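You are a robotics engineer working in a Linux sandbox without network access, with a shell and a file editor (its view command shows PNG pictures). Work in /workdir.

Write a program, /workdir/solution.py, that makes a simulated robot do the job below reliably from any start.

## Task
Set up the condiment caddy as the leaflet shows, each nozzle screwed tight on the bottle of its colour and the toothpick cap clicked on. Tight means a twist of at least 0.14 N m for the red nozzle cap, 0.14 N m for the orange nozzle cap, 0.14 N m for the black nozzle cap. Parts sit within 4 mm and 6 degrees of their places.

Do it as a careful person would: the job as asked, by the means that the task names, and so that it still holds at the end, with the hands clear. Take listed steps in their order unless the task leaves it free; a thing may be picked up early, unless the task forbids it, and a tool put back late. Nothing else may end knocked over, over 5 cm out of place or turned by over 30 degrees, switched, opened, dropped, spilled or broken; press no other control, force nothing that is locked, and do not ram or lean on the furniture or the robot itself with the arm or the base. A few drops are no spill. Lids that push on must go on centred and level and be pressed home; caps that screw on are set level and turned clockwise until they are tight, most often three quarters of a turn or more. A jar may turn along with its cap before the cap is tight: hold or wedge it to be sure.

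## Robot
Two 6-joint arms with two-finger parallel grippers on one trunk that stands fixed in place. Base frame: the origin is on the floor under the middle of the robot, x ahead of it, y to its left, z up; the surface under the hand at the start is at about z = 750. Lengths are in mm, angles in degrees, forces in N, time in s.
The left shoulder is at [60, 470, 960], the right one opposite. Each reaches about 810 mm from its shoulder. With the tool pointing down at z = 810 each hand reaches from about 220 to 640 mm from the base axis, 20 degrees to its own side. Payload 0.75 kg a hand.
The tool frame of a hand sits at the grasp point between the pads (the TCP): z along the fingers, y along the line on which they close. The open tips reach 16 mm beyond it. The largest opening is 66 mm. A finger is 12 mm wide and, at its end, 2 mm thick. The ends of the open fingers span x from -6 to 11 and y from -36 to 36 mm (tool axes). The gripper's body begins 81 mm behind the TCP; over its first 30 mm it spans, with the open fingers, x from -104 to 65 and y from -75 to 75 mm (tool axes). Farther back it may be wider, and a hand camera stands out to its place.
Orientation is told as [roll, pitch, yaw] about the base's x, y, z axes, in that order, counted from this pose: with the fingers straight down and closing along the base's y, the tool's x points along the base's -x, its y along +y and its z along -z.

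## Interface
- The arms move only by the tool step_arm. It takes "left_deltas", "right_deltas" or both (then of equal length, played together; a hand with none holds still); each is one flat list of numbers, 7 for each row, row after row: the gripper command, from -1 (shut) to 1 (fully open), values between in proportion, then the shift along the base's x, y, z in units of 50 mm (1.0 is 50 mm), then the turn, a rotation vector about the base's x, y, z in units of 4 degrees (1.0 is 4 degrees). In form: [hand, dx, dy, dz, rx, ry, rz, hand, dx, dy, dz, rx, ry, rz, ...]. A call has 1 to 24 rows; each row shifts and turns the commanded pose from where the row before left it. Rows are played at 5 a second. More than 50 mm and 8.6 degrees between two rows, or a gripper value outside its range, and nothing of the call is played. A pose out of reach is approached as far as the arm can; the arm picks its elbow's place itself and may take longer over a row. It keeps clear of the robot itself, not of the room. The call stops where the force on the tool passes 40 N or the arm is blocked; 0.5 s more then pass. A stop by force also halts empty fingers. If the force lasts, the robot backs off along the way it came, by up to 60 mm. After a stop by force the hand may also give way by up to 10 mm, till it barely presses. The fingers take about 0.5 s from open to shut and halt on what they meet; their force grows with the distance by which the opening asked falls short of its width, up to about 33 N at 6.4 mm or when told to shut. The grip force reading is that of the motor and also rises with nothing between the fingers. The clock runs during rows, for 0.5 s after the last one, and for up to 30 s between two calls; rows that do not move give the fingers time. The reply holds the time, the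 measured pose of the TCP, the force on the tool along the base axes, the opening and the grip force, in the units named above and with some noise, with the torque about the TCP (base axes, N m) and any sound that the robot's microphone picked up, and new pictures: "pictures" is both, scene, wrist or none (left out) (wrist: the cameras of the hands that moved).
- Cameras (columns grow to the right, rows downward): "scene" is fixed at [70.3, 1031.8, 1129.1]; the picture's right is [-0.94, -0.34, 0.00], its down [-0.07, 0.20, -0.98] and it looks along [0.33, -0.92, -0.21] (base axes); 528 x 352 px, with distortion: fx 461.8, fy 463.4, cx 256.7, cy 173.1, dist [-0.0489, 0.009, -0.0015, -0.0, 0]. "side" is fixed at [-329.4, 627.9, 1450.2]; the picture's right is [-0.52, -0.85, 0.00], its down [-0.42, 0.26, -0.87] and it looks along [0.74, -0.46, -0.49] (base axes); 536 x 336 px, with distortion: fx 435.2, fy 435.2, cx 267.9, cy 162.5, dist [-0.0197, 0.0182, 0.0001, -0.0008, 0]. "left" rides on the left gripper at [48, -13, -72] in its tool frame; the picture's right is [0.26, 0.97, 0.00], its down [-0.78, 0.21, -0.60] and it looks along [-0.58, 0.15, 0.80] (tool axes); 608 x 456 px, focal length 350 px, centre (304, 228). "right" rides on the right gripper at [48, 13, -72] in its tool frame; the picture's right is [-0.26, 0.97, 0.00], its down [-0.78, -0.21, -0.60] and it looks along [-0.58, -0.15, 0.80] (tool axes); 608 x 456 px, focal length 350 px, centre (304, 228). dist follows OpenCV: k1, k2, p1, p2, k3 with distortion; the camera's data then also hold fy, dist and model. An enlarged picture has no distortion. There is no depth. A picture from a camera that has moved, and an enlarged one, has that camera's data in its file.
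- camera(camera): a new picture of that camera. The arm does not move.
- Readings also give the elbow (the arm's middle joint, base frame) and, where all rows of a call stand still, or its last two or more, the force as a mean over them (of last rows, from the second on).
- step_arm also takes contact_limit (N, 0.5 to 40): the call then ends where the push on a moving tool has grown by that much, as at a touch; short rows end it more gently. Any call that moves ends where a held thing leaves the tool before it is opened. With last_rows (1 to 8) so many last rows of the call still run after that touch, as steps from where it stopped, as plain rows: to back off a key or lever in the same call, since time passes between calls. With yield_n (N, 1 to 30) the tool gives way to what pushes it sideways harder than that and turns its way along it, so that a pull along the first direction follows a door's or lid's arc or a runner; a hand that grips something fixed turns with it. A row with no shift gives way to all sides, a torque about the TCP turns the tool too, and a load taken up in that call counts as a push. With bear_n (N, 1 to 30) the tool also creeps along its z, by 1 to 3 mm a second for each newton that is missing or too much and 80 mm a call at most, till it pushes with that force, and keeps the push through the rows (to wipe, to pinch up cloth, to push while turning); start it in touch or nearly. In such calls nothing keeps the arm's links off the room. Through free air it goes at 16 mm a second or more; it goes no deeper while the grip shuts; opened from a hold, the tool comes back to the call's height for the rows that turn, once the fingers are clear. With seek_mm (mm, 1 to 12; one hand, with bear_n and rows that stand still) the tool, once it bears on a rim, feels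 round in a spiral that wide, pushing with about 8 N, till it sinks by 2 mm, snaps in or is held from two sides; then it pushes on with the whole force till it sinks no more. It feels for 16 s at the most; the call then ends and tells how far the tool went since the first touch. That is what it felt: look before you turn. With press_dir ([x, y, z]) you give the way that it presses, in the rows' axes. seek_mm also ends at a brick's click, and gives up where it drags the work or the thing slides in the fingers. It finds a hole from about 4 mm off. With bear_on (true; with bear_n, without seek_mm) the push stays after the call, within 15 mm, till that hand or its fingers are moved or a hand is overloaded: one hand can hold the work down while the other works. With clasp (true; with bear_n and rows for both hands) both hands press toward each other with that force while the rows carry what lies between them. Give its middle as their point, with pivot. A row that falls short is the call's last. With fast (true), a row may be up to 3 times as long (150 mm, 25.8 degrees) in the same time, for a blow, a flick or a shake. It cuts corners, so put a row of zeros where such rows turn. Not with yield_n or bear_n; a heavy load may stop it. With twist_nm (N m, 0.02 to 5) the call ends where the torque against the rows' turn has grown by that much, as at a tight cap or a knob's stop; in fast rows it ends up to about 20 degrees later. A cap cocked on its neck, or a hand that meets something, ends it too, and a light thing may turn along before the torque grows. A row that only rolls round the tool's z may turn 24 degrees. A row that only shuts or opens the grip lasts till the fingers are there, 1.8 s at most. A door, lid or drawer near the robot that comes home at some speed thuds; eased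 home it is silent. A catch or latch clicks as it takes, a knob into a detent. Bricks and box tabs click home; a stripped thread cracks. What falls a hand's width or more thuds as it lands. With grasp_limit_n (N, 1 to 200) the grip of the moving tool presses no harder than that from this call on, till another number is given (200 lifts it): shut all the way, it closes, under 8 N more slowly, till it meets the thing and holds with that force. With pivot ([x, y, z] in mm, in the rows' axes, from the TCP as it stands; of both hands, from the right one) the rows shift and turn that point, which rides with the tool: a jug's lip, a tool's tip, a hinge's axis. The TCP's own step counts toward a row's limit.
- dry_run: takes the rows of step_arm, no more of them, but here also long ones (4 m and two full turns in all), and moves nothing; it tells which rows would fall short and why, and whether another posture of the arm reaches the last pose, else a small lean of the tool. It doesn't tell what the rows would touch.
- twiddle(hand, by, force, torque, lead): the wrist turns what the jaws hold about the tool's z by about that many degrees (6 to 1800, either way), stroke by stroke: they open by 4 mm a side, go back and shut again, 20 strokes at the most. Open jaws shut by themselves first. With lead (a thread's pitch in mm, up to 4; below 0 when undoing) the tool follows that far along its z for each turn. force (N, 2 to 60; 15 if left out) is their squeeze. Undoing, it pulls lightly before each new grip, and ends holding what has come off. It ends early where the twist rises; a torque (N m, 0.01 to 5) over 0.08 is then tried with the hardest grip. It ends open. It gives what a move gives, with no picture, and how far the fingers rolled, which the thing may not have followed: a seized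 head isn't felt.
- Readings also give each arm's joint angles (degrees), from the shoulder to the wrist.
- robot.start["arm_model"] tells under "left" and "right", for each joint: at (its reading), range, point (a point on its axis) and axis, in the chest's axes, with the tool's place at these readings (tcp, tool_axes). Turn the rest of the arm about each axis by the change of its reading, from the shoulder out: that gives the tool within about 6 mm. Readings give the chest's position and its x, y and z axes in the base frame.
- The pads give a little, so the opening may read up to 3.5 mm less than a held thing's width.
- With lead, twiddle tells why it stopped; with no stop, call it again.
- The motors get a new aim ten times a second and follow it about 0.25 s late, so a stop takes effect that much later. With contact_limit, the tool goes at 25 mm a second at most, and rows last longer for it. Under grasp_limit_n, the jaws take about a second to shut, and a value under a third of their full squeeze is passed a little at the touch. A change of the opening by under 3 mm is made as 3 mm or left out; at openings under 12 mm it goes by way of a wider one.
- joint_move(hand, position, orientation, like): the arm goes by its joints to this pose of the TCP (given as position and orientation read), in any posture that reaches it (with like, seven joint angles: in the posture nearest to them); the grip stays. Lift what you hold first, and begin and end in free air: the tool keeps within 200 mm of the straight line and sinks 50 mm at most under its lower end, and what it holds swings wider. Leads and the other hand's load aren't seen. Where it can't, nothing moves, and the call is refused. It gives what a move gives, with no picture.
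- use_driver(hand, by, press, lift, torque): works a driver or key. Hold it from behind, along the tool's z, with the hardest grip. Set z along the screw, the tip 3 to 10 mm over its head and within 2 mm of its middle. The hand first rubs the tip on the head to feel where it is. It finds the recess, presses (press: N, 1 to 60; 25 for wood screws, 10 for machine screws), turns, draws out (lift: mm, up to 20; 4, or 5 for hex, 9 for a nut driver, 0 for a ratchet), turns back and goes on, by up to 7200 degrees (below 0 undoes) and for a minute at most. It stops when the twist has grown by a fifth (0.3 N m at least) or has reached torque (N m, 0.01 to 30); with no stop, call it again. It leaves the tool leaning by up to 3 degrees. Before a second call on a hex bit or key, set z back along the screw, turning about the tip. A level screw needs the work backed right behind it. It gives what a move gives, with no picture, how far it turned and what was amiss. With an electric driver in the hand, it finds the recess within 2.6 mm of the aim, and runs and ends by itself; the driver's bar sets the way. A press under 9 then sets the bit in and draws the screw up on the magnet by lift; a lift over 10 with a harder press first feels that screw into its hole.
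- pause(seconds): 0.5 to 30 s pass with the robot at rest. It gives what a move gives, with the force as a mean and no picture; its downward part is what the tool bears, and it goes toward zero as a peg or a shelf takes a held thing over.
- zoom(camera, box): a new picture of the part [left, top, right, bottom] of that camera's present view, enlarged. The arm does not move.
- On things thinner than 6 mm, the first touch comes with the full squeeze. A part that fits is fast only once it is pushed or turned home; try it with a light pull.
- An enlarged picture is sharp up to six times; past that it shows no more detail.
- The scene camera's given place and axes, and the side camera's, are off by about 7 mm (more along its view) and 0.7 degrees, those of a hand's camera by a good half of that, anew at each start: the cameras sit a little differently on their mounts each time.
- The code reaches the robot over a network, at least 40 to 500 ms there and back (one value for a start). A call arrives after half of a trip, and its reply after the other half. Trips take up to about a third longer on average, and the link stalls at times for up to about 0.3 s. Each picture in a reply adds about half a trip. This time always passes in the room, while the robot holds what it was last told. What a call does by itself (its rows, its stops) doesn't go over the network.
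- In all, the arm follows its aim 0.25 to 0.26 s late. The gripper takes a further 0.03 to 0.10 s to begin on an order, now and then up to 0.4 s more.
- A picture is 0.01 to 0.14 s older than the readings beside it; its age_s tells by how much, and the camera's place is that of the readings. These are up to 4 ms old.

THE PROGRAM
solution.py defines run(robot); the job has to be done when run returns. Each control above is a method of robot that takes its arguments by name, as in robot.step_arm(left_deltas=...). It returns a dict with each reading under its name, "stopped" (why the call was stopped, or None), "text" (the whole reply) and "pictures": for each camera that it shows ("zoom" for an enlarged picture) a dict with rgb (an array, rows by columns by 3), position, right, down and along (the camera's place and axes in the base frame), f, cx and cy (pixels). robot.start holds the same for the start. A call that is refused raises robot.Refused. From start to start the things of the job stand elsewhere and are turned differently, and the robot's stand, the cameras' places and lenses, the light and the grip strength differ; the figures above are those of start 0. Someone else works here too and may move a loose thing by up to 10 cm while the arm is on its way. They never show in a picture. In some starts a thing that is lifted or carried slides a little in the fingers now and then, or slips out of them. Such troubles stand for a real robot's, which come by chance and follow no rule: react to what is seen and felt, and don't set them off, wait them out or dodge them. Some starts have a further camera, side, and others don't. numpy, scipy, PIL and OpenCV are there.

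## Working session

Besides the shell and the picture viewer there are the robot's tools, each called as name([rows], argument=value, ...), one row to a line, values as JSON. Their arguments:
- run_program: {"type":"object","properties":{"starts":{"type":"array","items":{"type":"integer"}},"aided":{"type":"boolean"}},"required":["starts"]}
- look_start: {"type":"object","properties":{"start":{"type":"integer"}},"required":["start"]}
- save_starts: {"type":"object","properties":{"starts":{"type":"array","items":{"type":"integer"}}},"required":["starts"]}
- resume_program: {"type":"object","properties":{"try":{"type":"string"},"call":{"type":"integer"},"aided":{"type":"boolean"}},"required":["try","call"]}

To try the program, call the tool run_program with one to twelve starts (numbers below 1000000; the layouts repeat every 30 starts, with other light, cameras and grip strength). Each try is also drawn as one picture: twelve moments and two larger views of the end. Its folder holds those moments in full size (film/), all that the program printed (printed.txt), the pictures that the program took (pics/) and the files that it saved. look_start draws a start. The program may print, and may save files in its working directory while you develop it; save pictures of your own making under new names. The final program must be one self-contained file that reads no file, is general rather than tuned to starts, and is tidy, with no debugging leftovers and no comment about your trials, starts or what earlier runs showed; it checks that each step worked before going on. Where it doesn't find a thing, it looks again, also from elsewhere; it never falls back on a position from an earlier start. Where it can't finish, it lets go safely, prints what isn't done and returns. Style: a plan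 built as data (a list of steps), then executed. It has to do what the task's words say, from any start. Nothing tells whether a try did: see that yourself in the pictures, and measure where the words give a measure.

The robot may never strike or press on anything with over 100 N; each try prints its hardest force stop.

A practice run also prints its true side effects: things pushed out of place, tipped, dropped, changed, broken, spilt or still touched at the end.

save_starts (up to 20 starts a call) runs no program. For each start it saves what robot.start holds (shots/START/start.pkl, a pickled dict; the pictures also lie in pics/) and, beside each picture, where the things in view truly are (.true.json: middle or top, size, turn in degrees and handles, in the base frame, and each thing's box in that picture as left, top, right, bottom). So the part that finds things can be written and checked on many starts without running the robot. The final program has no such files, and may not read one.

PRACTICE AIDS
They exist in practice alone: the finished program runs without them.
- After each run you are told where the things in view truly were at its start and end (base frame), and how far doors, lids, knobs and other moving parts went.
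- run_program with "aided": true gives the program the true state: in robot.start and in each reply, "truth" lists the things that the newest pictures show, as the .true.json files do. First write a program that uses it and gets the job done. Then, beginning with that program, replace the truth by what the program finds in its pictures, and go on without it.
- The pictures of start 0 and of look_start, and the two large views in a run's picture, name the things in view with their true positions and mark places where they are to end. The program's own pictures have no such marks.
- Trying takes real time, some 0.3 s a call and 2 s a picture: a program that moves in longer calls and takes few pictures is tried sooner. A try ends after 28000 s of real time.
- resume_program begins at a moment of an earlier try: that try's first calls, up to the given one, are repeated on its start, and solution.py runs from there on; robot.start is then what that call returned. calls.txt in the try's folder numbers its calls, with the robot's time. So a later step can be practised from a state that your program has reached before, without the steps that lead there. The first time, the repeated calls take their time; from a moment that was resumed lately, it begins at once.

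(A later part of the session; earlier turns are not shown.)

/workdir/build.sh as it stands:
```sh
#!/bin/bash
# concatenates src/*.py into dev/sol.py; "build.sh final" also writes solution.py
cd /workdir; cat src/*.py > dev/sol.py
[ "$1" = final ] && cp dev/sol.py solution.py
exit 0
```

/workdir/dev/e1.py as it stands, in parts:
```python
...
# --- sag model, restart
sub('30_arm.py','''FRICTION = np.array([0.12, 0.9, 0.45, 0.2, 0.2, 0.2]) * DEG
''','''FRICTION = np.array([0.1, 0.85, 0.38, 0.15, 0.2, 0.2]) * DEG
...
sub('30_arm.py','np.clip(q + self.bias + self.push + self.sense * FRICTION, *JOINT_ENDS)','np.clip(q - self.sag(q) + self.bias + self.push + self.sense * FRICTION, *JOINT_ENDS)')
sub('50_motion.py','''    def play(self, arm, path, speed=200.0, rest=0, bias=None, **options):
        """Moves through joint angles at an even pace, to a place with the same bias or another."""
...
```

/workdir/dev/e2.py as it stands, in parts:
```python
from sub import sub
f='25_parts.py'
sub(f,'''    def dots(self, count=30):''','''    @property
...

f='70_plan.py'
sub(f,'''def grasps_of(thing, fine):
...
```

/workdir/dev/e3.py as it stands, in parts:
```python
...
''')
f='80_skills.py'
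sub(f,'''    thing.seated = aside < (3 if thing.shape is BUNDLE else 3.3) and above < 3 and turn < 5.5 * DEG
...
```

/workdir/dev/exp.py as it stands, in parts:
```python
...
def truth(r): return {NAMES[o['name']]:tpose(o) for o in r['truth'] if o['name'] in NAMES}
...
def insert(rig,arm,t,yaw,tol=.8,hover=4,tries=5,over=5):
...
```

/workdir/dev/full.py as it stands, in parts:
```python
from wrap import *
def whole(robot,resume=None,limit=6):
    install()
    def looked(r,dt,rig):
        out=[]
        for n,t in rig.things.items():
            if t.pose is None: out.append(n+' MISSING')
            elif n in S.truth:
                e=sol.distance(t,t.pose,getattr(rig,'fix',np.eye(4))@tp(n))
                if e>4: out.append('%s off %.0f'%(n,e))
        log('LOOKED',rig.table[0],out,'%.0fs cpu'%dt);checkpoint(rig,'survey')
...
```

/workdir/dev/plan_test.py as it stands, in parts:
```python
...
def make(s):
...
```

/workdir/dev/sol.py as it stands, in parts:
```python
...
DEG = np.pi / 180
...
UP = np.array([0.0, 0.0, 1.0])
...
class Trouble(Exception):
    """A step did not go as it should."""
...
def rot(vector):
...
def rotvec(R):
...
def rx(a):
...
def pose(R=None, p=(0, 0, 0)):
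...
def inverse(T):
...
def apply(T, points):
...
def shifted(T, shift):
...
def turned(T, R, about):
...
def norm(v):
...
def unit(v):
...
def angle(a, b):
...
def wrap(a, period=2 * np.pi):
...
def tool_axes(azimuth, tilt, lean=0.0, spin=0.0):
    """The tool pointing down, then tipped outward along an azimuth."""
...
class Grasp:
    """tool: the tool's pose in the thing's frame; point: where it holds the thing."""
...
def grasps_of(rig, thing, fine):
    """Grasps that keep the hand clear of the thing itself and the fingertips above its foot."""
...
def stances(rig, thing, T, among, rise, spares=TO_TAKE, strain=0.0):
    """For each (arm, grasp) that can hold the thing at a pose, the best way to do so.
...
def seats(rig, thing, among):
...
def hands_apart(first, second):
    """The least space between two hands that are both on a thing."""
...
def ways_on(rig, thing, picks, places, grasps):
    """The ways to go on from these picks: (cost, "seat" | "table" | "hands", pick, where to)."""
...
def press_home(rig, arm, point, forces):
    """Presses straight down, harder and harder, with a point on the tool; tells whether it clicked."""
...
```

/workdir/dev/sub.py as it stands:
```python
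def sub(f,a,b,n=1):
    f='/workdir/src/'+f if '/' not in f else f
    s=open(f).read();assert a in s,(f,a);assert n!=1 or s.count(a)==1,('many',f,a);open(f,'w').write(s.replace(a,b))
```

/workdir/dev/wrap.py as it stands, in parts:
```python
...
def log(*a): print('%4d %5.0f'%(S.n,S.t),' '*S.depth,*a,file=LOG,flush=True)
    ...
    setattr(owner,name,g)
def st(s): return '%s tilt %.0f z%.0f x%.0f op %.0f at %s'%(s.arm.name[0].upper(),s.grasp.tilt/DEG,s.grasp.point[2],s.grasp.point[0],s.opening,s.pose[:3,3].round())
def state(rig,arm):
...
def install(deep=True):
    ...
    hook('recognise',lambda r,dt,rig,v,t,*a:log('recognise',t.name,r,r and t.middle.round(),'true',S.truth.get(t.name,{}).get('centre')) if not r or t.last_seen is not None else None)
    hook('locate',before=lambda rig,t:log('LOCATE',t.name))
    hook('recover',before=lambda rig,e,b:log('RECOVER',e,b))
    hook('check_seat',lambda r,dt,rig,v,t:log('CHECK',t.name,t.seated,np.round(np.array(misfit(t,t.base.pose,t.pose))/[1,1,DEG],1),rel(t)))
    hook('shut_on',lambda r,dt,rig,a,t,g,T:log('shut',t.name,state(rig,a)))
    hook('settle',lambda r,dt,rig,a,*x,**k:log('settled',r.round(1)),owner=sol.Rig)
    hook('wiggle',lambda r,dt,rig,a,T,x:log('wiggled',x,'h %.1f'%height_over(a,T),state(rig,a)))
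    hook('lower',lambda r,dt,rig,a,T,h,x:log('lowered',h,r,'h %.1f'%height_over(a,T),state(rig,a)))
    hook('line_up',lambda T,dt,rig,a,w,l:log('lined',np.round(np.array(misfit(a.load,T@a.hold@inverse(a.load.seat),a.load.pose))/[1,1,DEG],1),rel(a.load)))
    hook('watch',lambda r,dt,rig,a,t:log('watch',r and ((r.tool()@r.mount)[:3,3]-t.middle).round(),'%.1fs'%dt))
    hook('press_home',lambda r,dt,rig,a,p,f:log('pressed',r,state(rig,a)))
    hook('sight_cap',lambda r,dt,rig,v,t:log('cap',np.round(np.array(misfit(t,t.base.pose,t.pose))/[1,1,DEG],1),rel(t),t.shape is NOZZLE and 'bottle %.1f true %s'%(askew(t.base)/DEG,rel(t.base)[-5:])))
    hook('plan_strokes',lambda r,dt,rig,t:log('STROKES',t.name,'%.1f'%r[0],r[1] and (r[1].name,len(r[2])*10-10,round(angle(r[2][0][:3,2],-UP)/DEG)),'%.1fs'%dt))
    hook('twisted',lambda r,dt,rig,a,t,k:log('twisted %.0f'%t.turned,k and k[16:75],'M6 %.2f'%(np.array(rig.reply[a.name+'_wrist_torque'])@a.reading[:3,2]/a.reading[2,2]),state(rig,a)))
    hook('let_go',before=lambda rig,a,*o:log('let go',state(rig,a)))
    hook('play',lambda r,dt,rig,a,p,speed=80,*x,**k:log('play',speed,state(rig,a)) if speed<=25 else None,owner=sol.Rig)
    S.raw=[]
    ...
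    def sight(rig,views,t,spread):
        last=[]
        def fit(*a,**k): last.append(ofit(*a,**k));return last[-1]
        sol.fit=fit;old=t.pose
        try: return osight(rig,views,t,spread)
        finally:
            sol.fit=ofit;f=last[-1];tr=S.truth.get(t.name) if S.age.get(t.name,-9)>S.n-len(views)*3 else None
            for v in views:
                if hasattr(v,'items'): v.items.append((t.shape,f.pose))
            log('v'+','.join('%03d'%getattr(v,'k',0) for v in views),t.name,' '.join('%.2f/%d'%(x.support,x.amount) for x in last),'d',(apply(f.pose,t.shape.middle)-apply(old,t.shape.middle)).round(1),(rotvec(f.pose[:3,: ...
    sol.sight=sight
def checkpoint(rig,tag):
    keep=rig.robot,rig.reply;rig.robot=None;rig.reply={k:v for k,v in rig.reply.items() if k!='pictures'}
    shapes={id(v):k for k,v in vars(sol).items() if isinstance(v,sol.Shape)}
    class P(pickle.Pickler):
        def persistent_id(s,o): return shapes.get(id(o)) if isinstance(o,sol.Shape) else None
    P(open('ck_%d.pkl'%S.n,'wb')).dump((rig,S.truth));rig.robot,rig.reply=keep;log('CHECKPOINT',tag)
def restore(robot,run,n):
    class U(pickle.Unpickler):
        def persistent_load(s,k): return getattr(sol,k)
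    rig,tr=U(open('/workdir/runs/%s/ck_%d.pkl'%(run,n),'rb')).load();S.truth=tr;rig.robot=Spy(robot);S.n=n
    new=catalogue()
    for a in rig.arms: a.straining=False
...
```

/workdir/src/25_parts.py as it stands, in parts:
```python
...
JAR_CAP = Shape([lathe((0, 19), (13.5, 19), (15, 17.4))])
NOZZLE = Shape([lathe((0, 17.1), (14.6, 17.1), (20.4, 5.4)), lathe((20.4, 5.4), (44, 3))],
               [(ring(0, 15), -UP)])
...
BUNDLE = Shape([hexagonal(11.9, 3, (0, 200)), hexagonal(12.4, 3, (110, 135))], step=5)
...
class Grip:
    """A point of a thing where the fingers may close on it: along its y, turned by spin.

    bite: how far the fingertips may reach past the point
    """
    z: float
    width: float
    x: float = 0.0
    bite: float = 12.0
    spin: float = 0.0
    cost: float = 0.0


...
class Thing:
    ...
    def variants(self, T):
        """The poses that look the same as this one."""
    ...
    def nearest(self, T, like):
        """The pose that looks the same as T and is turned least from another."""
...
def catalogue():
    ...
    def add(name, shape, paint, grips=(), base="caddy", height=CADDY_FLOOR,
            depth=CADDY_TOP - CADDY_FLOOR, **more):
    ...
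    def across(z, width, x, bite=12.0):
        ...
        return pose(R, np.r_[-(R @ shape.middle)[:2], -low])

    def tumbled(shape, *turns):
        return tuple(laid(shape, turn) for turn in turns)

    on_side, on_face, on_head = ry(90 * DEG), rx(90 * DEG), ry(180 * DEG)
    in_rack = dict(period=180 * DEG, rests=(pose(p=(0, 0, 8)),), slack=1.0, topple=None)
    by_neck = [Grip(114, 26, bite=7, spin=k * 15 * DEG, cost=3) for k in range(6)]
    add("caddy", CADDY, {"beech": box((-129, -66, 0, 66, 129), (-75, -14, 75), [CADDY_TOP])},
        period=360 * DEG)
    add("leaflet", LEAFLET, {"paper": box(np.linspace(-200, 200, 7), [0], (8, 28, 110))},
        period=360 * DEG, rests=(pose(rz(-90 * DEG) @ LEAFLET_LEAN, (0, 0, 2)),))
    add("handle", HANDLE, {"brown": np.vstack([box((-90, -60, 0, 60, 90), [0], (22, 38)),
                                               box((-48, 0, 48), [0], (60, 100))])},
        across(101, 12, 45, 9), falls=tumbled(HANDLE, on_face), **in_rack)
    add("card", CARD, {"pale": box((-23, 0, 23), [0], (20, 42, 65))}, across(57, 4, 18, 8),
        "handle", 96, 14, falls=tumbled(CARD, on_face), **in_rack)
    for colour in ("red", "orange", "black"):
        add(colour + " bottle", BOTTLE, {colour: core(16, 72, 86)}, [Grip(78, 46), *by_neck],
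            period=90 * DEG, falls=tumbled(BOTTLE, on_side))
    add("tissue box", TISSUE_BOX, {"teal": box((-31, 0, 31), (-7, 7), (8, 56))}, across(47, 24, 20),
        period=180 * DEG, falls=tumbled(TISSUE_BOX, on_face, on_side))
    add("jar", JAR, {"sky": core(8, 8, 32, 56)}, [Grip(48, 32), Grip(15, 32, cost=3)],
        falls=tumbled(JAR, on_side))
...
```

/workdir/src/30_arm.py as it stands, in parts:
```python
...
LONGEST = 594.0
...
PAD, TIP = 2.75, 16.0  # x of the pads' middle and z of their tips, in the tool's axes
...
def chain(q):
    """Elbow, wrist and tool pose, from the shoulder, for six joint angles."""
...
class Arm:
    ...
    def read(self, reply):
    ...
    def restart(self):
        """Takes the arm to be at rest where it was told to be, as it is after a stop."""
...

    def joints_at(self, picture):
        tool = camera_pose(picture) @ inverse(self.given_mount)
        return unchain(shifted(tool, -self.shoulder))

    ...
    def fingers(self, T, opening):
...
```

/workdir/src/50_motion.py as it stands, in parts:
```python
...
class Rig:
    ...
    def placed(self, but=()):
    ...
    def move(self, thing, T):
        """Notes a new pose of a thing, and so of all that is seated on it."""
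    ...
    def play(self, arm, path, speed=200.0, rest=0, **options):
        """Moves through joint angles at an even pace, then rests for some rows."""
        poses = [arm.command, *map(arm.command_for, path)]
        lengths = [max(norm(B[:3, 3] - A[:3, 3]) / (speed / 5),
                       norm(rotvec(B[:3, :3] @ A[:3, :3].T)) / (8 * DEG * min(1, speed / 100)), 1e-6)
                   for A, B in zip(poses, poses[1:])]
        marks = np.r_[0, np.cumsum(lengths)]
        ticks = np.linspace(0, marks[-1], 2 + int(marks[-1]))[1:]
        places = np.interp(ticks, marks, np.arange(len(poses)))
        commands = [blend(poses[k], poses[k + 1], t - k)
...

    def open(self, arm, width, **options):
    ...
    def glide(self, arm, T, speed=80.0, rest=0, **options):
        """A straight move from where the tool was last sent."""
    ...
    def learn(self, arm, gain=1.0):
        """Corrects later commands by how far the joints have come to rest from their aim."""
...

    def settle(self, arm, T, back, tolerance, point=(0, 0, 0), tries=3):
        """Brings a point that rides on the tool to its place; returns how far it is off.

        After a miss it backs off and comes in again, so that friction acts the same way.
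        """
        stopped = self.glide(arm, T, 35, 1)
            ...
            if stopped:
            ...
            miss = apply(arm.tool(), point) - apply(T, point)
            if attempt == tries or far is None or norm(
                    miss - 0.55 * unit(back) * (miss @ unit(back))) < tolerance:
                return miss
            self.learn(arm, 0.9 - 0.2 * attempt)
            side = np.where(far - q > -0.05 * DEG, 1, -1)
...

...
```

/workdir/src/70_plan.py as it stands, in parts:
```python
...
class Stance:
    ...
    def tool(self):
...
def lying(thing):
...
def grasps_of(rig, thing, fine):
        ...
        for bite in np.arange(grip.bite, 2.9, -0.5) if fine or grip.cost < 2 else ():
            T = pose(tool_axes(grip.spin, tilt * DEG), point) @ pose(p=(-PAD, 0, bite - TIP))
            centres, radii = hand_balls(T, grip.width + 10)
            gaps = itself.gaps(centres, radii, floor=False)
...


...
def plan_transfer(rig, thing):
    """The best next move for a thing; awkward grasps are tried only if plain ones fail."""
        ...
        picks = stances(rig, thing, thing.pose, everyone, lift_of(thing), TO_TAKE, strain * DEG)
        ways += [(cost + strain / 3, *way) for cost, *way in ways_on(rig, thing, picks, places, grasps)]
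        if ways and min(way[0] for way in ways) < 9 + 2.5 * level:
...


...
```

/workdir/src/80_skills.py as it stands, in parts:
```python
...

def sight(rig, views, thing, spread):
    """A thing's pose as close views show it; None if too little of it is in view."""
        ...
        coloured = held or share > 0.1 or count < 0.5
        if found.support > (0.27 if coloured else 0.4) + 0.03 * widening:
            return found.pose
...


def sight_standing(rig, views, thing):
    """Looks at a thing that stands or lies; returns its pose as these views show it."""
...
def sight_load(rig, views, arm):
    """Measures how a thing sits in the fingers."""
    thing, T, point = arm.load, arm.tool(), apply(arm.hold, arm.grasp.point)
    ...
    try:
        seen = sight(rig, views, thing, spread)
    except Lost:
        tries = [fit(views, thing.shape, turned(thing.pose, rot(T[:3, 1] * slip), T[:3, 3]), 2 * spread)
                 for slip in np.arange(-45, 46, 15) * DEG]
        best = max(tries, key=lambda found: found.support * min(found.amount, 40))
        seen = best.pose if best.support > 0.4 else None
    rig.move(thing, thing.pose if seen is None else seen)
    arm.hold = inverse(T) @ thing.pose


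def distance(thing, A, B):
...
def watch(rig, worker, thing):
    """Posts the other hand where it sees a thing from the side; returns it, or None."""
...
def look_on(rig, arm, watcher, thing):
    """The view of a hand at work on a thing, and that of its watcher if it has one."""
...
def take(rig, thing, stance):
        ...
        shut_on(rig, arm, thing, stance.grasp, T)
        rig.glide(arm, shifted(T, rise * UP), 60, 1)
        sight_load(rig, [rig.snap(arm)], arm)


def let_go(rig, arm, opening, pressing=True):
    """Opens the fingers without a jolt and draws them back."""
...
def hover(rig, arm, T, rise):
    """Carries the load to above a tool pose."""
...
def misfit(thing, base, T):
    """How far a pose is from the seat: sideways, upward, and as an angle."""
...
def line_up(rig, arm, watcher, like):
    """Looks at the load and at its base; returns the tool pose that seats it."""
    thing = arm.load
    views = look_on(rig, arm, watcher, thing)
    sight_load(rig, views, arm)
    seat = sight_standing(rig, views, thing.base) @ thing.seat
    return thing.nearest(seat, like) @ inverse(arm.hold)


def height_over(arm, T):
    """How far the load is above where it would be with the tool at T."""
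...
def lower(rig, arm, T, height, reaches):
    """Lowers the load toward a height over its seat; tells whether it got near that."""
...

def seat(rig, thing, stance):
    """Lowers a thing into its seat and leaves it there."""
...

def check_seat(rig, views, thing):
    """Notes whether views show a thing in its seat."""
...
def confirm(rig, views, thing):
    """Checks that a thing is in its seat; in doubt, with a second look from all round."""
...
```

View /workdir/dev/t.png

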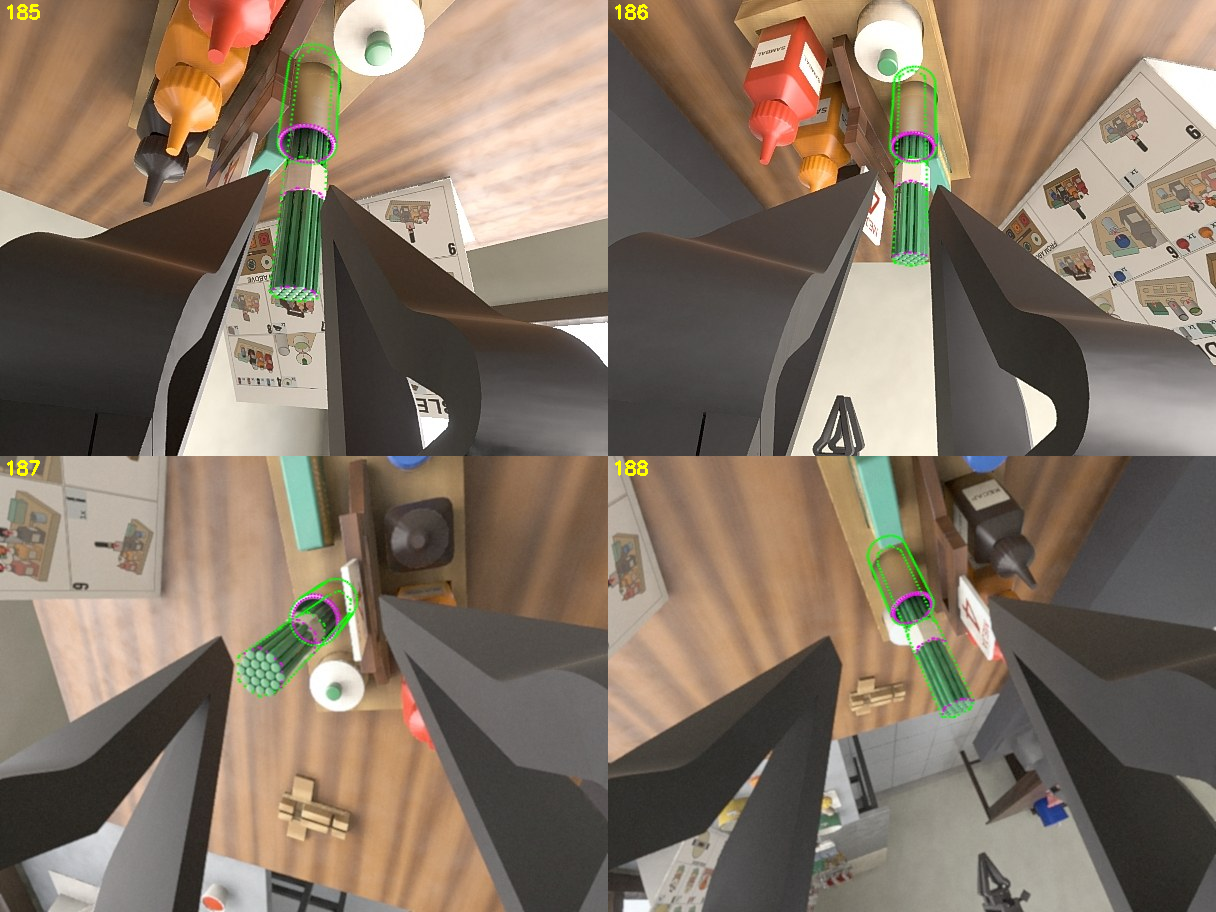

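```bash
cd /workdir/dev && cat > e4.py <<'E'
from sub import sub
# 1 pace near full stretch
sub('50_motion.py','''        poses = [arm.command, *map(arm.command_for, path)]
        lengths = [max(norm(B[:3, 3] - A[:3, 3]) / (speed / 5),
                       norm(rotvec(B[:3, :3] @ A[:3, :3].T)) / (8 * DEG * min(1, speed / 100)), 1e-6)
                   for A, B in zip(poses, poses[1:])]
''','''        rises = abs(np.diff([q[1] for q in (arm.aim, *path)]))
        poses = [arm.command, *map(arm.command_for, path)]
        lengths = [max(norm(B[:3, 3] - A[:3, 3]) / (speed / 5),
                       norm(rotvec(B[:3, :3] @ A[:3, :3].T)) / (8 * DEG * min(1, speed / 100)),
                       rise / arm.shoulder_pace(q) * (1 + self.bumps / 2), 1e-6)
                   for A, B, q, rise in zip(poses, poses[1:], path, rises)]
''')
sub('30_arm.py','''    def joints_at(self, picture):''','''    def shoulder_pace(self, q):
        """How far the shoulder may rise in a row: near full stretch, its lag reads as a large force."""
        slack = max(LONGEST + 8 - norm(chain(q)[1]), 6)
        return 0.066 * DEG * slack * (1 if self.load else 2.5)

    def joints_at(self, picture):''')
sub('80_skills.py','''        rig.glide(arm, shifted(T, rise * UP), 60, 1)
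        sight_load''','''        rig.glide(arm, shifted(T, rise * UP), 60, 2)
        rig.learn(arm, 0.7)
        sight_load''')
# 2 slides in the fingers
sub('80_skills.py','''    """Measures how a thing sits in the fingers."""''','''    """Measures how a thing sits in the fingers, in which it may have slid; tells whether it is seen."""''')
sub('80_skills.py','''    try:
        seen = sight(rig, views, thing, spread)
    except Lost:
        tries = [fit(views, thing.shape, turned(thing.pose, rot(T[:3, 1] * slip), T[:3, 3]), 2 * spread)
                 for slip in np.arange(-45, 46, 15) * DEG]
        best = max(tries, key=lambda found: found.support * min(found.amount, 40))
        seen = best.pose if best.support > 0.4 else None
    rig.move(thing, thing.pose if seen is None else seen)
    arm.hold = inverse(T) @ thing.pose
''','''    others, down = rig.placed([thing]), unit(np.cross(T[:3, 1], np.cross(T[:3, 1], UP)) + T[:3, 2] / 5)
    found = fit(views, thing.shape, thing.pose, spread, others, worth=14)
    if found.support < 0.55:
        slips = [shifted(turned(thing.pose, rot(T[:3, 1] * turn * DEG), T[:3, 3]), drop * down)
                 for turn in (0, -18, 18, -36, 36) for drop in (0, -10, 12, 24)]
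        tries = [fit(views, thing.shape, P, 2.2 * spread, others, worth=14) for P in slips]
        best = max(tries, key=lambda tried: tried.support * min(tried.amount, 20 + found.amount / 3))
        found = best if best.support > max(found.support + 0.08, 0.36) else found
    seen = found.support > least_support(thing) and found.amount > 20
    rig.move(thing, found.pose if seen else thing.pose)
    arm.hold = inverse(T) @ thing.pose
    return seen
''')
sub('80_skills.py','''def sight(rig, views, thing, spread):''','''def least_support(thing):
    """The share of a thing's lines that a close view must show; ribs blur those of the chopsticks."""
    return 0.17 if thing.shape is BUNDLE else 0.27


def sight(rig, views, thing, spread):''')
sub('80_skills.py','''(0.27 if coloured else 0.4) + 0.03''','''(least_support(thing) if coloured else 0.4) + 0.03''')
sub('80_skills.py','''returns the tool pose that seats it."""
    thing = arm.load
    views = look_on(rig, arm, watcher, thing)
    sight_load(rig, views, arm)
    seat = sight_standing(rig, views, thing.base) @ thing.seat
    return thing.nearest(seat, like) @ inverse(arm.hold)
''','''returns the tool pose that seats it, or None."""
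    thing = arm.load
    views = look_on(rig, arm, watcher, thing)
    if not sight_load(rig, views, arm):
        return None
    seat = sight_standing(rig, views, thing.base) @ thing.seat
    return thing.nearest(seat, like) @ inverse(arm.hold)
''')
s=open('/workdir/src/80_skills.py').read()
a=s.index('def seat(rig, thing, stance):');b=s.index('def check_seat(')
s=s[:a]+'''def insert(rig, arm, watcher, T, like, allowance):
    """One try at lowering the load into its seat; returns the tool pose there if it got in."""
    thing, depth, snaps = arm.load, arm.load.depth, rig.snaps
    threaded, loosely = thing.shape is NOZZLE, thing.shape is BUNDLE
    room = 8 if threaded else 6
    rig.settle(arm, shifted(T, (depth + room) * UP), 10 * UP, thing.slack, arm.hold[:3, 3], room=room - 2)
    if lower(rig, arm, T, max(depth - 8, -2), (1.5, 2.5, 3.5)) and depth > 8:
        lower(rig, arm, T, 2 if loosely else -2, (1.0, 2.0))
    thing.fastened = thing.shape is JAR_CAP and rig.snaps > snaps
    if thing.fastened or (threaded and height_over(arm, T) < 3):
        return T
    T = line_up(rig, arm, watcher, like)
    if T is not None:
        aside, above, turn = misfit(thing, T @ arm.hold @ inverse(thing.seat), thing.pose)
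        if (above < max(2.5, depth / 2 - 3) and aside < 3 + allowance + 4 * loosely
                and turn < (4 + allowance) * DEG):
            return T
    return None


def seat(rig, thing, stance):
    """Lowers a thing into its seat and leaves it there."""
    arm, watcher, T, loosely = stance.arm, None, None, thing.shape is BUNDLE
    hover(rig, arm, stance.tool, thing.depth + 25)
    for attempt in range(7):
        over = thing.nearest(thing.goal, stance.pose) @ inverse(arm.hold)
        rig.glide(arm, shifted(over, (thing.depth + 18) * UP), 60, 2)
        rig.learn(arm)
        if attempt == 6:
            raise Trouble(f"the {thing.name} does not go in")
        if watcher is None and (attempt or thing.topple is None):
            watcher = watch(rig, arm, thing)
        T = line_up(rig, arm, watcher, stance.pose)
        if T is not None and norm(T[:3, 3] - stance.tool[:3, 3]) > 20:
            raise Trouble(f"the {thing.name} or its seat has shifted")
        if T is not None:
            T = insert(rig, arm, watcher, T, stance.pose, attempt / 2)
        if T is not None:
            break
    if thing.shape is JAR_CAP and not thing.fastened:
        thing.fastened = press_home(rig, arm, arm.hold[:3, 3], (8, 12, 15, 18, 21))
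    if loosely:
        rig.settle(arm, shifted(T, UP), 6 * UP, 1.2, arm.hold[:3, 3])
    let_go(rig, arm, stance.opening, not loosely)
    rig.move(thing, shifted(thing.nearest(thing.goal, thing.pose), -thing.sink * thing.fastened * UP))
    confirm(rig, [] if loosely else look_on(rig, arm, watcher, thing), thing)


'''+s[b:]
open('/workdir/src/80_skills.py','w').write(s)
sub('50_motion.py','''point=(0, 0, 0), tries=3):''','''point=(0, 0, 0), tries=3, room=np.inf):''')
sub('50_motion.py','''        After a miss it backs off and comes in again, so that friction acts the same way.
''','''        After a miss it backs off and comes in again, so that friction acts the same way;
        but not once it has run past its place by more than there is room.
''')
sub('50_motion.py','''            if attempt == tries or far is None or norm(
                    miss - 0.55 * unit(back) * (miss @ unit(back))) < tolerance:
                return miss
''','''            short = miss @ unit(back)
            if attempt and norm(miss) > 10:
                arm.restart()
                raise Trouble(f"something holds the {arm.name} hand back")
            if (attempt == tries or far is None or -short > room
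                    or norm(miss - 0.55 * short * unit(back)) < tolerance):
                return miss
''')
# 5 grips that do not twist a thing in the rack
sub('25_parts.py','''along its y, turned by spin.
''','''along its y, turned by spin and roll.
''')
sub('25_parts.py','''    spin: float = 0.0
''','''    spin: float = 0.0
    roll: float = 0.0
''')
sub('25_parts.py','''    add("caddy",''','''    by_corners = [Grip(100, 22.8, x, 9, roll=roll * DEG, cost=4 + (50 - abs(roll)) / 4)
                  for x in (0, -22, 22) for roll in (-50, -44, 44, 50)]
    by_edges = [Grip(48, 56, spin=90 * DEG, bite=9, cost=4)]
    add("caddy",''')
sub('25_parts.py','''across(101, 12, 45, 9), falls''','''across(101, 12, 45, 9) + by_corners, falls''')
sub('25_parts.py','''across(57, 4, 18, 8),''','''across(57, 4, 18, 8) + by_edges,''')
sub('70_plan.py','''pose(tool_axes(grip.spin, tilt * DEG), point) @ pose(p=(-PAD, 0, bite - TIP))
            centres''','''pose(rx(grip.roll) @ tool_axes(grip.spin, tilt * DEG), point) @ pose(p=(-PAD, 0, bite - TIP))
            centres''')
sub('70_plan.py','''ways += [(cost + strain / 3, *way)''','''ways += [(cost + strain / (3 if thing.topple is not None or lying(thing) else 1), *way)''')
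sub('/workdir/dev/wrap.py','''f=last[-1];tr''','''f=max(last,key=lambda f:f.support);tr''')
sub('/workdir/dev/wrap.py','''    sol.sight=sight
''','''    sol.sight=sight
    oload=sol.sight_load
    def sight_load(rig,views,arm):
        last=[];t=arm.load;old=t.pose
        def fit(*a,**k): last.append(ofit(*a,**k));return last[-1]
        sol.fit=fit;r=oload(rig,views,arm);sol.fit=ofit;tr=S.truth.get(t.name) if S.age.get(t.name,-9)>S.n-len(views)*3 else None
        for v in views:
            if hasattr(v,'items'): v.items.append((t.shape,t.pose))
        log('v'+','.join('%03d'%getattr(v,'k',0) for v in views),'held',t.name,r,'%.2f/%d'%(last[0].support,last[0].amount),len(last)>1 and '%.2f'%max(f.support for f in last[1:]),'d',(t.middle-apply(old,t.shape.middle)).round(1),(rotvec(t.pose[:3,:3]@old[:3,:3].T)/DEG).round(1),'err',tr and (apply(t.pose,t.shape.middle*UP)-apply(getattr(rig,'fix',np.eye(4)),tr['centre'])).round(1),'op',arm.opening)
        return r
    sol.sight_load=sight_load
''')
sub('/workdir/dev/wrap.py',"log('lined',np.round","T is None or log('lined',np.round")
sub('/workdir/dev/wrap.py',"""def st(s): return '%s tilt %.0f z%.0f x%.0f op %.0f at %s'%(s.arm.name[0].upper(),s.grasp.tilt/DEG,s.grasp.point[2],s.grasp.point[0],s.opening,s.pose[:3,3].round())""","""def st(s): return '%s tilt %.0f z%.0f x%.0f w%.0f op %.0f at %s lean %.0f'%(s.arm.name[0].upper(),s.grasp.tilt/DEG,s.grasp.point[2],s.grasp.point[0],s.grasp.width,s.opening,s.pose[:3,3].round(),angle(s.pose[:3,2],UP)/DEG)""")
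E
python3 e4.py && ../build.sh && cat > hp.py <<'E'
from plan_test import *
import plan_test
for s in map(int,sys.argv[1:]):
    rig=make(s);th=rig.things;out=[]
    for n,t in th.items():
        if t.grips and n not in('handle','card','chopsticks'): t.pose=t.goal;t.seated=True;t.on_base=t.seat
    for n in ('handle','card'):
        t=th[n];t0=time.time()
        try:
            c,kind,a,b=plan_transfer(rig,t);out.append('%s %s w%d x%d tilt%d strain%d %s->%s w%d %.1f %ds'%(n,a.arm.name[0],a.grasp.width,a.grasp.point[0],a.grasp.tilt/DEG,round(angle(a.pose[:3,2],UP)/DEG),kind,b.arm.name[0],b.grasp.width,c,time.time()-t0))
        except Trouble as e: out.append(n+' FAIL')
        t.pose=t.goal;t.seated=True;t.on_base=t.seat
    print(s,' | '.join(out),flush=True)
E
export OMP_NUM_THREADS=1; (python3 hp.py $(seq 0 14) > hp1.txt &  python3 hp.py $(seq 15 29) > hp2.txt; wait); cat hp1.txt hp2.txt
```

```text
0 handle l w12 x-45 tilt50 strain0 hands->r w12 6.6 0s | card l w4 x-18 tilt39 strain0 hands->r w4 5.0 0s
1 handle l w12 x0 tilt29 strain0 hands->r w12 5.2 0s | card l w4 x0 tilt39 strain0 seat->l w4 1.8 0s
2 handle l w12 x0 tilt29 strain0 hands->r w12 5.1 0s | card l w4 x0 tilt59 strain0 seat->l w4 3.3 0s
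3 handle l w22 x-22 tilt54 strain0 seat->l w22 11.2 2s | card l w4 x18 tilt14 strain15 hands->r w4 19.9 5s
4 handle l w12 x0 tilt29 strain0 hands->r w12 5.4 0s | card l w4 x18 tilt19 strain0 hands->r w4 4.9 0s
5 handle l w12 x0 tilt39 strain0 hands->r w12 6.0 0s | card l w4 x0 tilt29 strain0 seat->l w4 0.9 0s
6 handle l w12 x45 tilt59 strain0 hands->r w12 6.6 0s | card l w4 x-18 tilt39 strain0 hands->r w4 4.9 0s
7 handle l w22 x22 tilt51 strain0 hands->r w12 10.1 0s | card l w4 x18 tilt4 strain22 hands->r w4 28.3 2s
8 handle l w12 x0 tilt29 strain0 hands->r w12 5.2 0s | card l w4 x0 tilt39 strain0 seat->l w4 1.9 0s
9 handle l w22 x22 tilt62 strain0 seat->l w22 11.9 3s | card l w4 x18 tilt19 strain0 hands->r w4 4.9 0s
10 handle l w22 x22 tilt50 strain0 hands->r w12 10.0 1s | card l w4 x18 tilt39 strain0 hands->r w4 5.5 0s
11 handle l w12 x45 tilt39 strain0 seat->l w12 3.2 0s | card l w4 x0 tilt39 strain0 seat->l w4 1.7 0s
12 handle l w12 x-45 tilt29 strain0 hands->r w22 13.7 2s | card l w4 x0 tilt59 strain0 seat->l w4 3.4 0s
13 handle l w22 x-22 tilt50 strain0 seat->l w22 12.0 2s | card l w4 x18 tilt29 strain0 hands->r w4 5.0 0s
14 handle l w22 x22 tilt60 strain0 hands->r w22 13.9 2s | card l w4 x18 tilt39 strain0 hands->r w4 6.3 0s
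15 handle l w22 x22 tilt51 strain0 seat->l w22 10.6 2s | card l w4 x0 tilt19 strain0 seat->l w4 0.5 0s
16 handle l w22 x22 tilt56 strain0 seat->l w22 11.9 3s | card l w4 x0 tilt39 strain0 seat->l w4 2.2 0s
17 handle l w12 x0 tilt29 strain0 hands->r w12 5.2 0s | card l w4 x18 tilt29 strain0 hands->r w4 5.0 0s
18 handle l w12 x0 tilt29 strain0 hands->r w12 5.2 0s | card l w4 x0 tilt19 strain0 seat->l w4 0.6 0s
19 handle l w12 x0 tilt29 strain0 hands->r w12 5.1 0s | card l w4 x0 tilt50 strain0 seat->l w4 2.5 0s
20 handle l w12 x0 tilt39 strain0 hands->r w12 5.6 0s | card l w4 x-18 tilt50 strain0 seat->l w4 3.2 0s
21 handle l w12 x0 tilt29 strain0 hands->r w12 5.3 0s | card l w4 x-18 tilt59 strain0 seat->l w4 4.4 0s
22 handle l w22 x22 tilt51 strain0 hands->r w12 10.0 2s | card l w4 x-18 tilt50 strain0 seat->l w4 3.4 0s
23 handle l w12 x-45 tilt9 strain0 hands->r w12 5.6 0s | card l w4 x0 tilt39 strain0 seat->l w4 2.1 0s
24 handle l w12 x-45 tilt50 strain0 hands->r w12 6.6 0s | card l w4 x0 tilt39 strain0 seat->l w4 1.8 0s
25 handle l w12 x0 tilt29 strain0 hands->r w12 5.2 0s | card l w4 x0 tilt39 strain0 seat->l w4 1.9 0s
26 handle l w12 x45 tilt39 strain0 hands->r w12 9.2 2s | card l w4 x0 tilt50 strain0 seat->l w4 2.1 0s
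27 handle l w12 x45 tilt39 strain0 seat->l w12 3.3 0s | card l w4 x0 tilt29 strain0 seat->l w4 1.0 0s
28 handle l w12 x-45 tilt9 strain0 hands->r w12 5.7 0s | card l w4 x0 tilt39 strain0 seat->l w4 1.8 0s
29 handle l w12 x-45 tilt59 strain0 hands->r w12 7.9 0s | card l w4 x-18 tilt50 strain0 seat->l w4 3.0 0s
```

```bash
cd /workdir/dev && python3 - <<'E'
from sub import sub
sub('25_parts.py','''[Grip(48, 56, spin=90 * DEG, bite=9, cost=4)]''','''[Grip(z, 56, spin=90 * DEG, bite=8, cost=4) for z in (28, 44, 60)]''')
E
../build.sh; cat > hp3.py <<'E'
from plan_test import *
for s in map(int,sys.argv[1:]):
    rig=make(s);th=rig.things;out=[]
    for n,t in th.items():
        if t.grips and n not in('card','chopsticks'): t.pose=t.goal;t.seated=True;t.on_base=t.seat
    t=th['card'];g=grasps_of(rig,t,True);ev=list(itertools.product(rig.arms,g))
    f=lambda d:' '.join('%s:w%dz%dt%d=%.0f'%(k[0].name[0],k[1].width,k[1].point[2],round(k[1].tilt/DEG),v.cost) for k,v in sorted(d.items(),key=lambda i:i[1].cost)[:14])
    pi=stances(rig,t,t.pose,ev,30);pl=seats(rig,t,ev)
    print(s,'picks',f(pi));print('places',f(pl));print(f({k:v for k,v in pl.items() if k[1].width>50}));print([(w[0],w[1]) for w in ways_on(rig,t,pi,pl,g)])
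    print(sorted([(round(hands_apart(a.grasp,Grasp(v@b.grasp.tool,None,b.grasp.width))),a.grasp.point[2],round(a.grasp.tilt/DEG),b.grasp.width,b.grasp.point[2],round(b.grasp.tilt/DEG)) for a in pi.values() for b in pl.values() if a.arm is not b.arm for v in t.variants(np.eye(4))])[-8:])
E
OMP_NUM_THREADS=1 python3 hp3.py 3 7 | sed 's/np.float64//g'
```

```text
3 picks l:w56z60t20=4 l:w56z44t20=4 l:w56z28t20=4 l:w56z60t25=4 l:w56z44t25=4 l:w56z28t25=4 l:w56z28t15=4 l:w56z44t15=4 l:w56z60t30=4 l:w56z44t30=4 l:w56z28t30=4 l:w56z60t15=4 l:w56z60t35=5 l:w56z44t35=5
places r:w4z57t25=0 r:w4z57t25=0 r:w4z57t30=0 r:w4z57t30=1 r:w4z57t20=1 r:w4z57t20=1 r:w4z57t35=1 r:w4z57t35=1 r:w4z57t40=1 r:w4z57t40=1 r:w4z57t20=1 r:w4z57t25=1 r:w4z57t20=1 r:w4z57t25=1
r:w56z44t15=4 r:w56z60t15=4 r:w56z60t20=4 r:w56z44t20=4 r:w56z60t25=4 r:w56z44t25=4 r:w56z60t30=4 r:w56z44t30=4 r:w56z44t10=4 r:w56z44t15=4 r:w56z44t20=4 r:w56z60t15=4 r:w56z60t20=4 r:w56z44t25=4
[]
[(12, (60.0), 25, 56, (28.0), 70), (12, (60.0), 25, 56, (28.0), 70), (12, (60.0), 35, 56, (28.0), 70), (12, (60.0), 35, 56, (28.0), 70), (12, (60.0), 40, 56, (28.0), 70), (12, (60.0), 40, 56, (28.0), 70), (13, (60.0), 30, 56, (28.0), 70), (13, (60.0), 30, 56, (28.0), 70)]
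7 picks l:w56z28t30=4 l:w56z44t30=4 l:w56z60t30=4 l:w56z60t35=4 l:w56z44t35=4 l:w56z28t35=4 l:w56z28t25=5 l:w56z44t25=5 l:w56z60t25=5 l:w56z60t40=5 l:w56z44t40=5 l:w56z28t40=5
places r:w4z57t40=1 r:w4z57t40=1 r:w4z57t35=1 r:w4z57t35=1 r:w4z57t45=1 r:w4z57t45=1 r:w4z57t30=1 r:w4z57t35=1 r:w4z57t50=1 r:w4z57t50=1 r:w4z57t35=1 r:w4z57t30=1 r:w4z57t30=1 r:w4z57t40=1
r:w56z44t25=4 r:w56z60t25=4 r:w56z60t30=4 r:w56z44t30=4 r:w56z60t25=4 r:w56z60t35=5 r:w56z60t30=5 r:w56z44t20=5 r:w56z44t35=5 r:w56z44t20=5 r:w56z60t35=5 r:w56z60t40=5 r:w56z60t40=5 r:w56z60t20=5
[]
[(3, (44.0), 30, 56, (60.0), 50), (3, (44.0), 35, 4, np.int64(57), 70), (3, (44.0), 35, 4, np.int64(57), 70), (3, (44.0), 40, 4, np.int64(57), 70), (3, (44.0), 40, 4, np.int64(57), 70), (3, (60.0), 30, 4, np.int64(57), 70), (3, (60.0), 30, 4, np.int64(57), 70), (3, (60.0), 40, 56, (60.0), 50)]
```

```bash
cd /workdir && cat > solution.py <<'E'
import sys;sys.path.insert(0,'/workdir/dev')
from full import *
@guarded
def run(robot): whole(robot,resume=('026_start7',514),limit=4)
E
```

```text
(no output)
```

resume_program(try="026_start7", call=514, aided=true)

```text
start 7: the program ran to its end; ended at 966 s after 51 calls; force stops 3, the hardest at 40 N; side effects: cd chilli on the floor; picture: runs/028_start7/film.png
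truly, at the start (base frame, mm): condiment caddy middle [586.0, -138.0, 767.0], turned -92.0 degrees; handle board middle [708.0, 163.0, 813.0], turned -112.0 degrees; table number middle [662.0, 182.0, 793.0], turned -112.0 degrees; chilli sauce bottle middle [408.0, 312.0, 810.0], turned -67.0 degrees; tomato sauce bottle middle [489.0, 244.0, 810.0], turned 178.0 degrees; soy sauce bottle middle [594.0, 48.0, 810.0], turned 35.0 degrees; relish pot middle [532.0, -335.0, 776.0], turned 99.0 degrees; pot lid middle [419.0, -372.0, 763.0], turned -24.0 degrees; chopstick cup middle [539.0, -473.0, 795.0], turned -122.0 degrees; chopstick bundle middle [433.0, -141.0, 763.0], turned 159.0 degrees; toothpick jar middle [742.0, -373.0, 781.0], turned -118.0 degrees; tissue box middle [400.0, -493.0, 781.0], turned -55.0 degrees; red nozzle cap middle [577.0, 285.0, 762.0], turned -1.0 degrees; orange nozzle cap middle [450.0, 93.0, 762.0], turned -12.0 degrees; black nozzle cap middle [473.0, 177.0, 762.0], turned 95.0 degrees; toothpick jar cap middle [756.0, -438.0, 757.0], turned -127.0 degrees
truly, at the end (base frame, mm): condiment caddy middle [586.0, -138.0, 767.0], turned -92.0 degrees; handle board middle [708.0, 163.0, 813.0], turned -112.0 degrees; table number middle [662.0, 182.0, 793.0], turned -112.0 degrees; chilli sauce bottle middle [422.0, 834.0, 23.0], turned -87.0 degrees; tomato sauce bottle middle [542.0, -103.0, 818.0], turned 89.0 degrees; soy sauce bottle middle [457.0, -593.0, 773.0], turned 96.0 degrees; relish pot middle [632.0, -47.0, 784.0], turned -161.0 degrees; pot lid middle [633.0, -47.0, 817.0], turned 153.0 degrees; chopstick cup middle [631.0, -124.0, 803.0], turned -48.0 degrees; chopstick bundle middle [433.0, -141.0, 763.0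], turned 159.0 degrees; toothpick jar middle [540.0, -236.0, 789.0], turned -134.0 degrees; tissue box middle [628.0, -218.0, 789.0], turned 88.0 degrees; red nozzle cap middle [577.0, 287.0, 762.0], turned 26.0 degrees; orange nozzle cap middle [450.0, 95.0, 762.0], turned 14.0 degrees; black nozzle cap middle [476.0, 177.0, 762.0], turned 69.0 degrees; toothpick jar cap middle [756.0, -438.0, 757.0], turned -127.0 degrees
Trouble: the black bottle is not where it should be.
Trouble: the right arm was stopped: out of reach.
Trouble: the left arm was stopped: out of reach.
Trouble: the black bottle is not where it should be.
                                  ^^^^^^^^^^^^^^^^^^^^^^^^^^^^^^^
RuntimeError: dev abort

565 calls 966 s sim 131 s real 20 s cpu
```

```bash
cd /workdir && python3 - <<'E'
import sys;sys.path.insert(0,'dev')
from sub import sub
sub('/workdir/dev/full.py','''def whole(robot,resume=None,limit=6):
    install()''','''def whole(robot,resume=None,limit=6,only=None):
    install()
    if only: sol.PLAN=[(n,[t for t in ts if t in only]) for n,ts in sol.PLAN if set(ts)&set(only)]''')
E
cat > solution.py <<'E'
import sys;sys.path.insert(0,'/workdir/dev')
from full import *
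@guarded
def run(robot): whole(robot,limit=5,only=['handle','card'])
E
```

```text
(no output)
```

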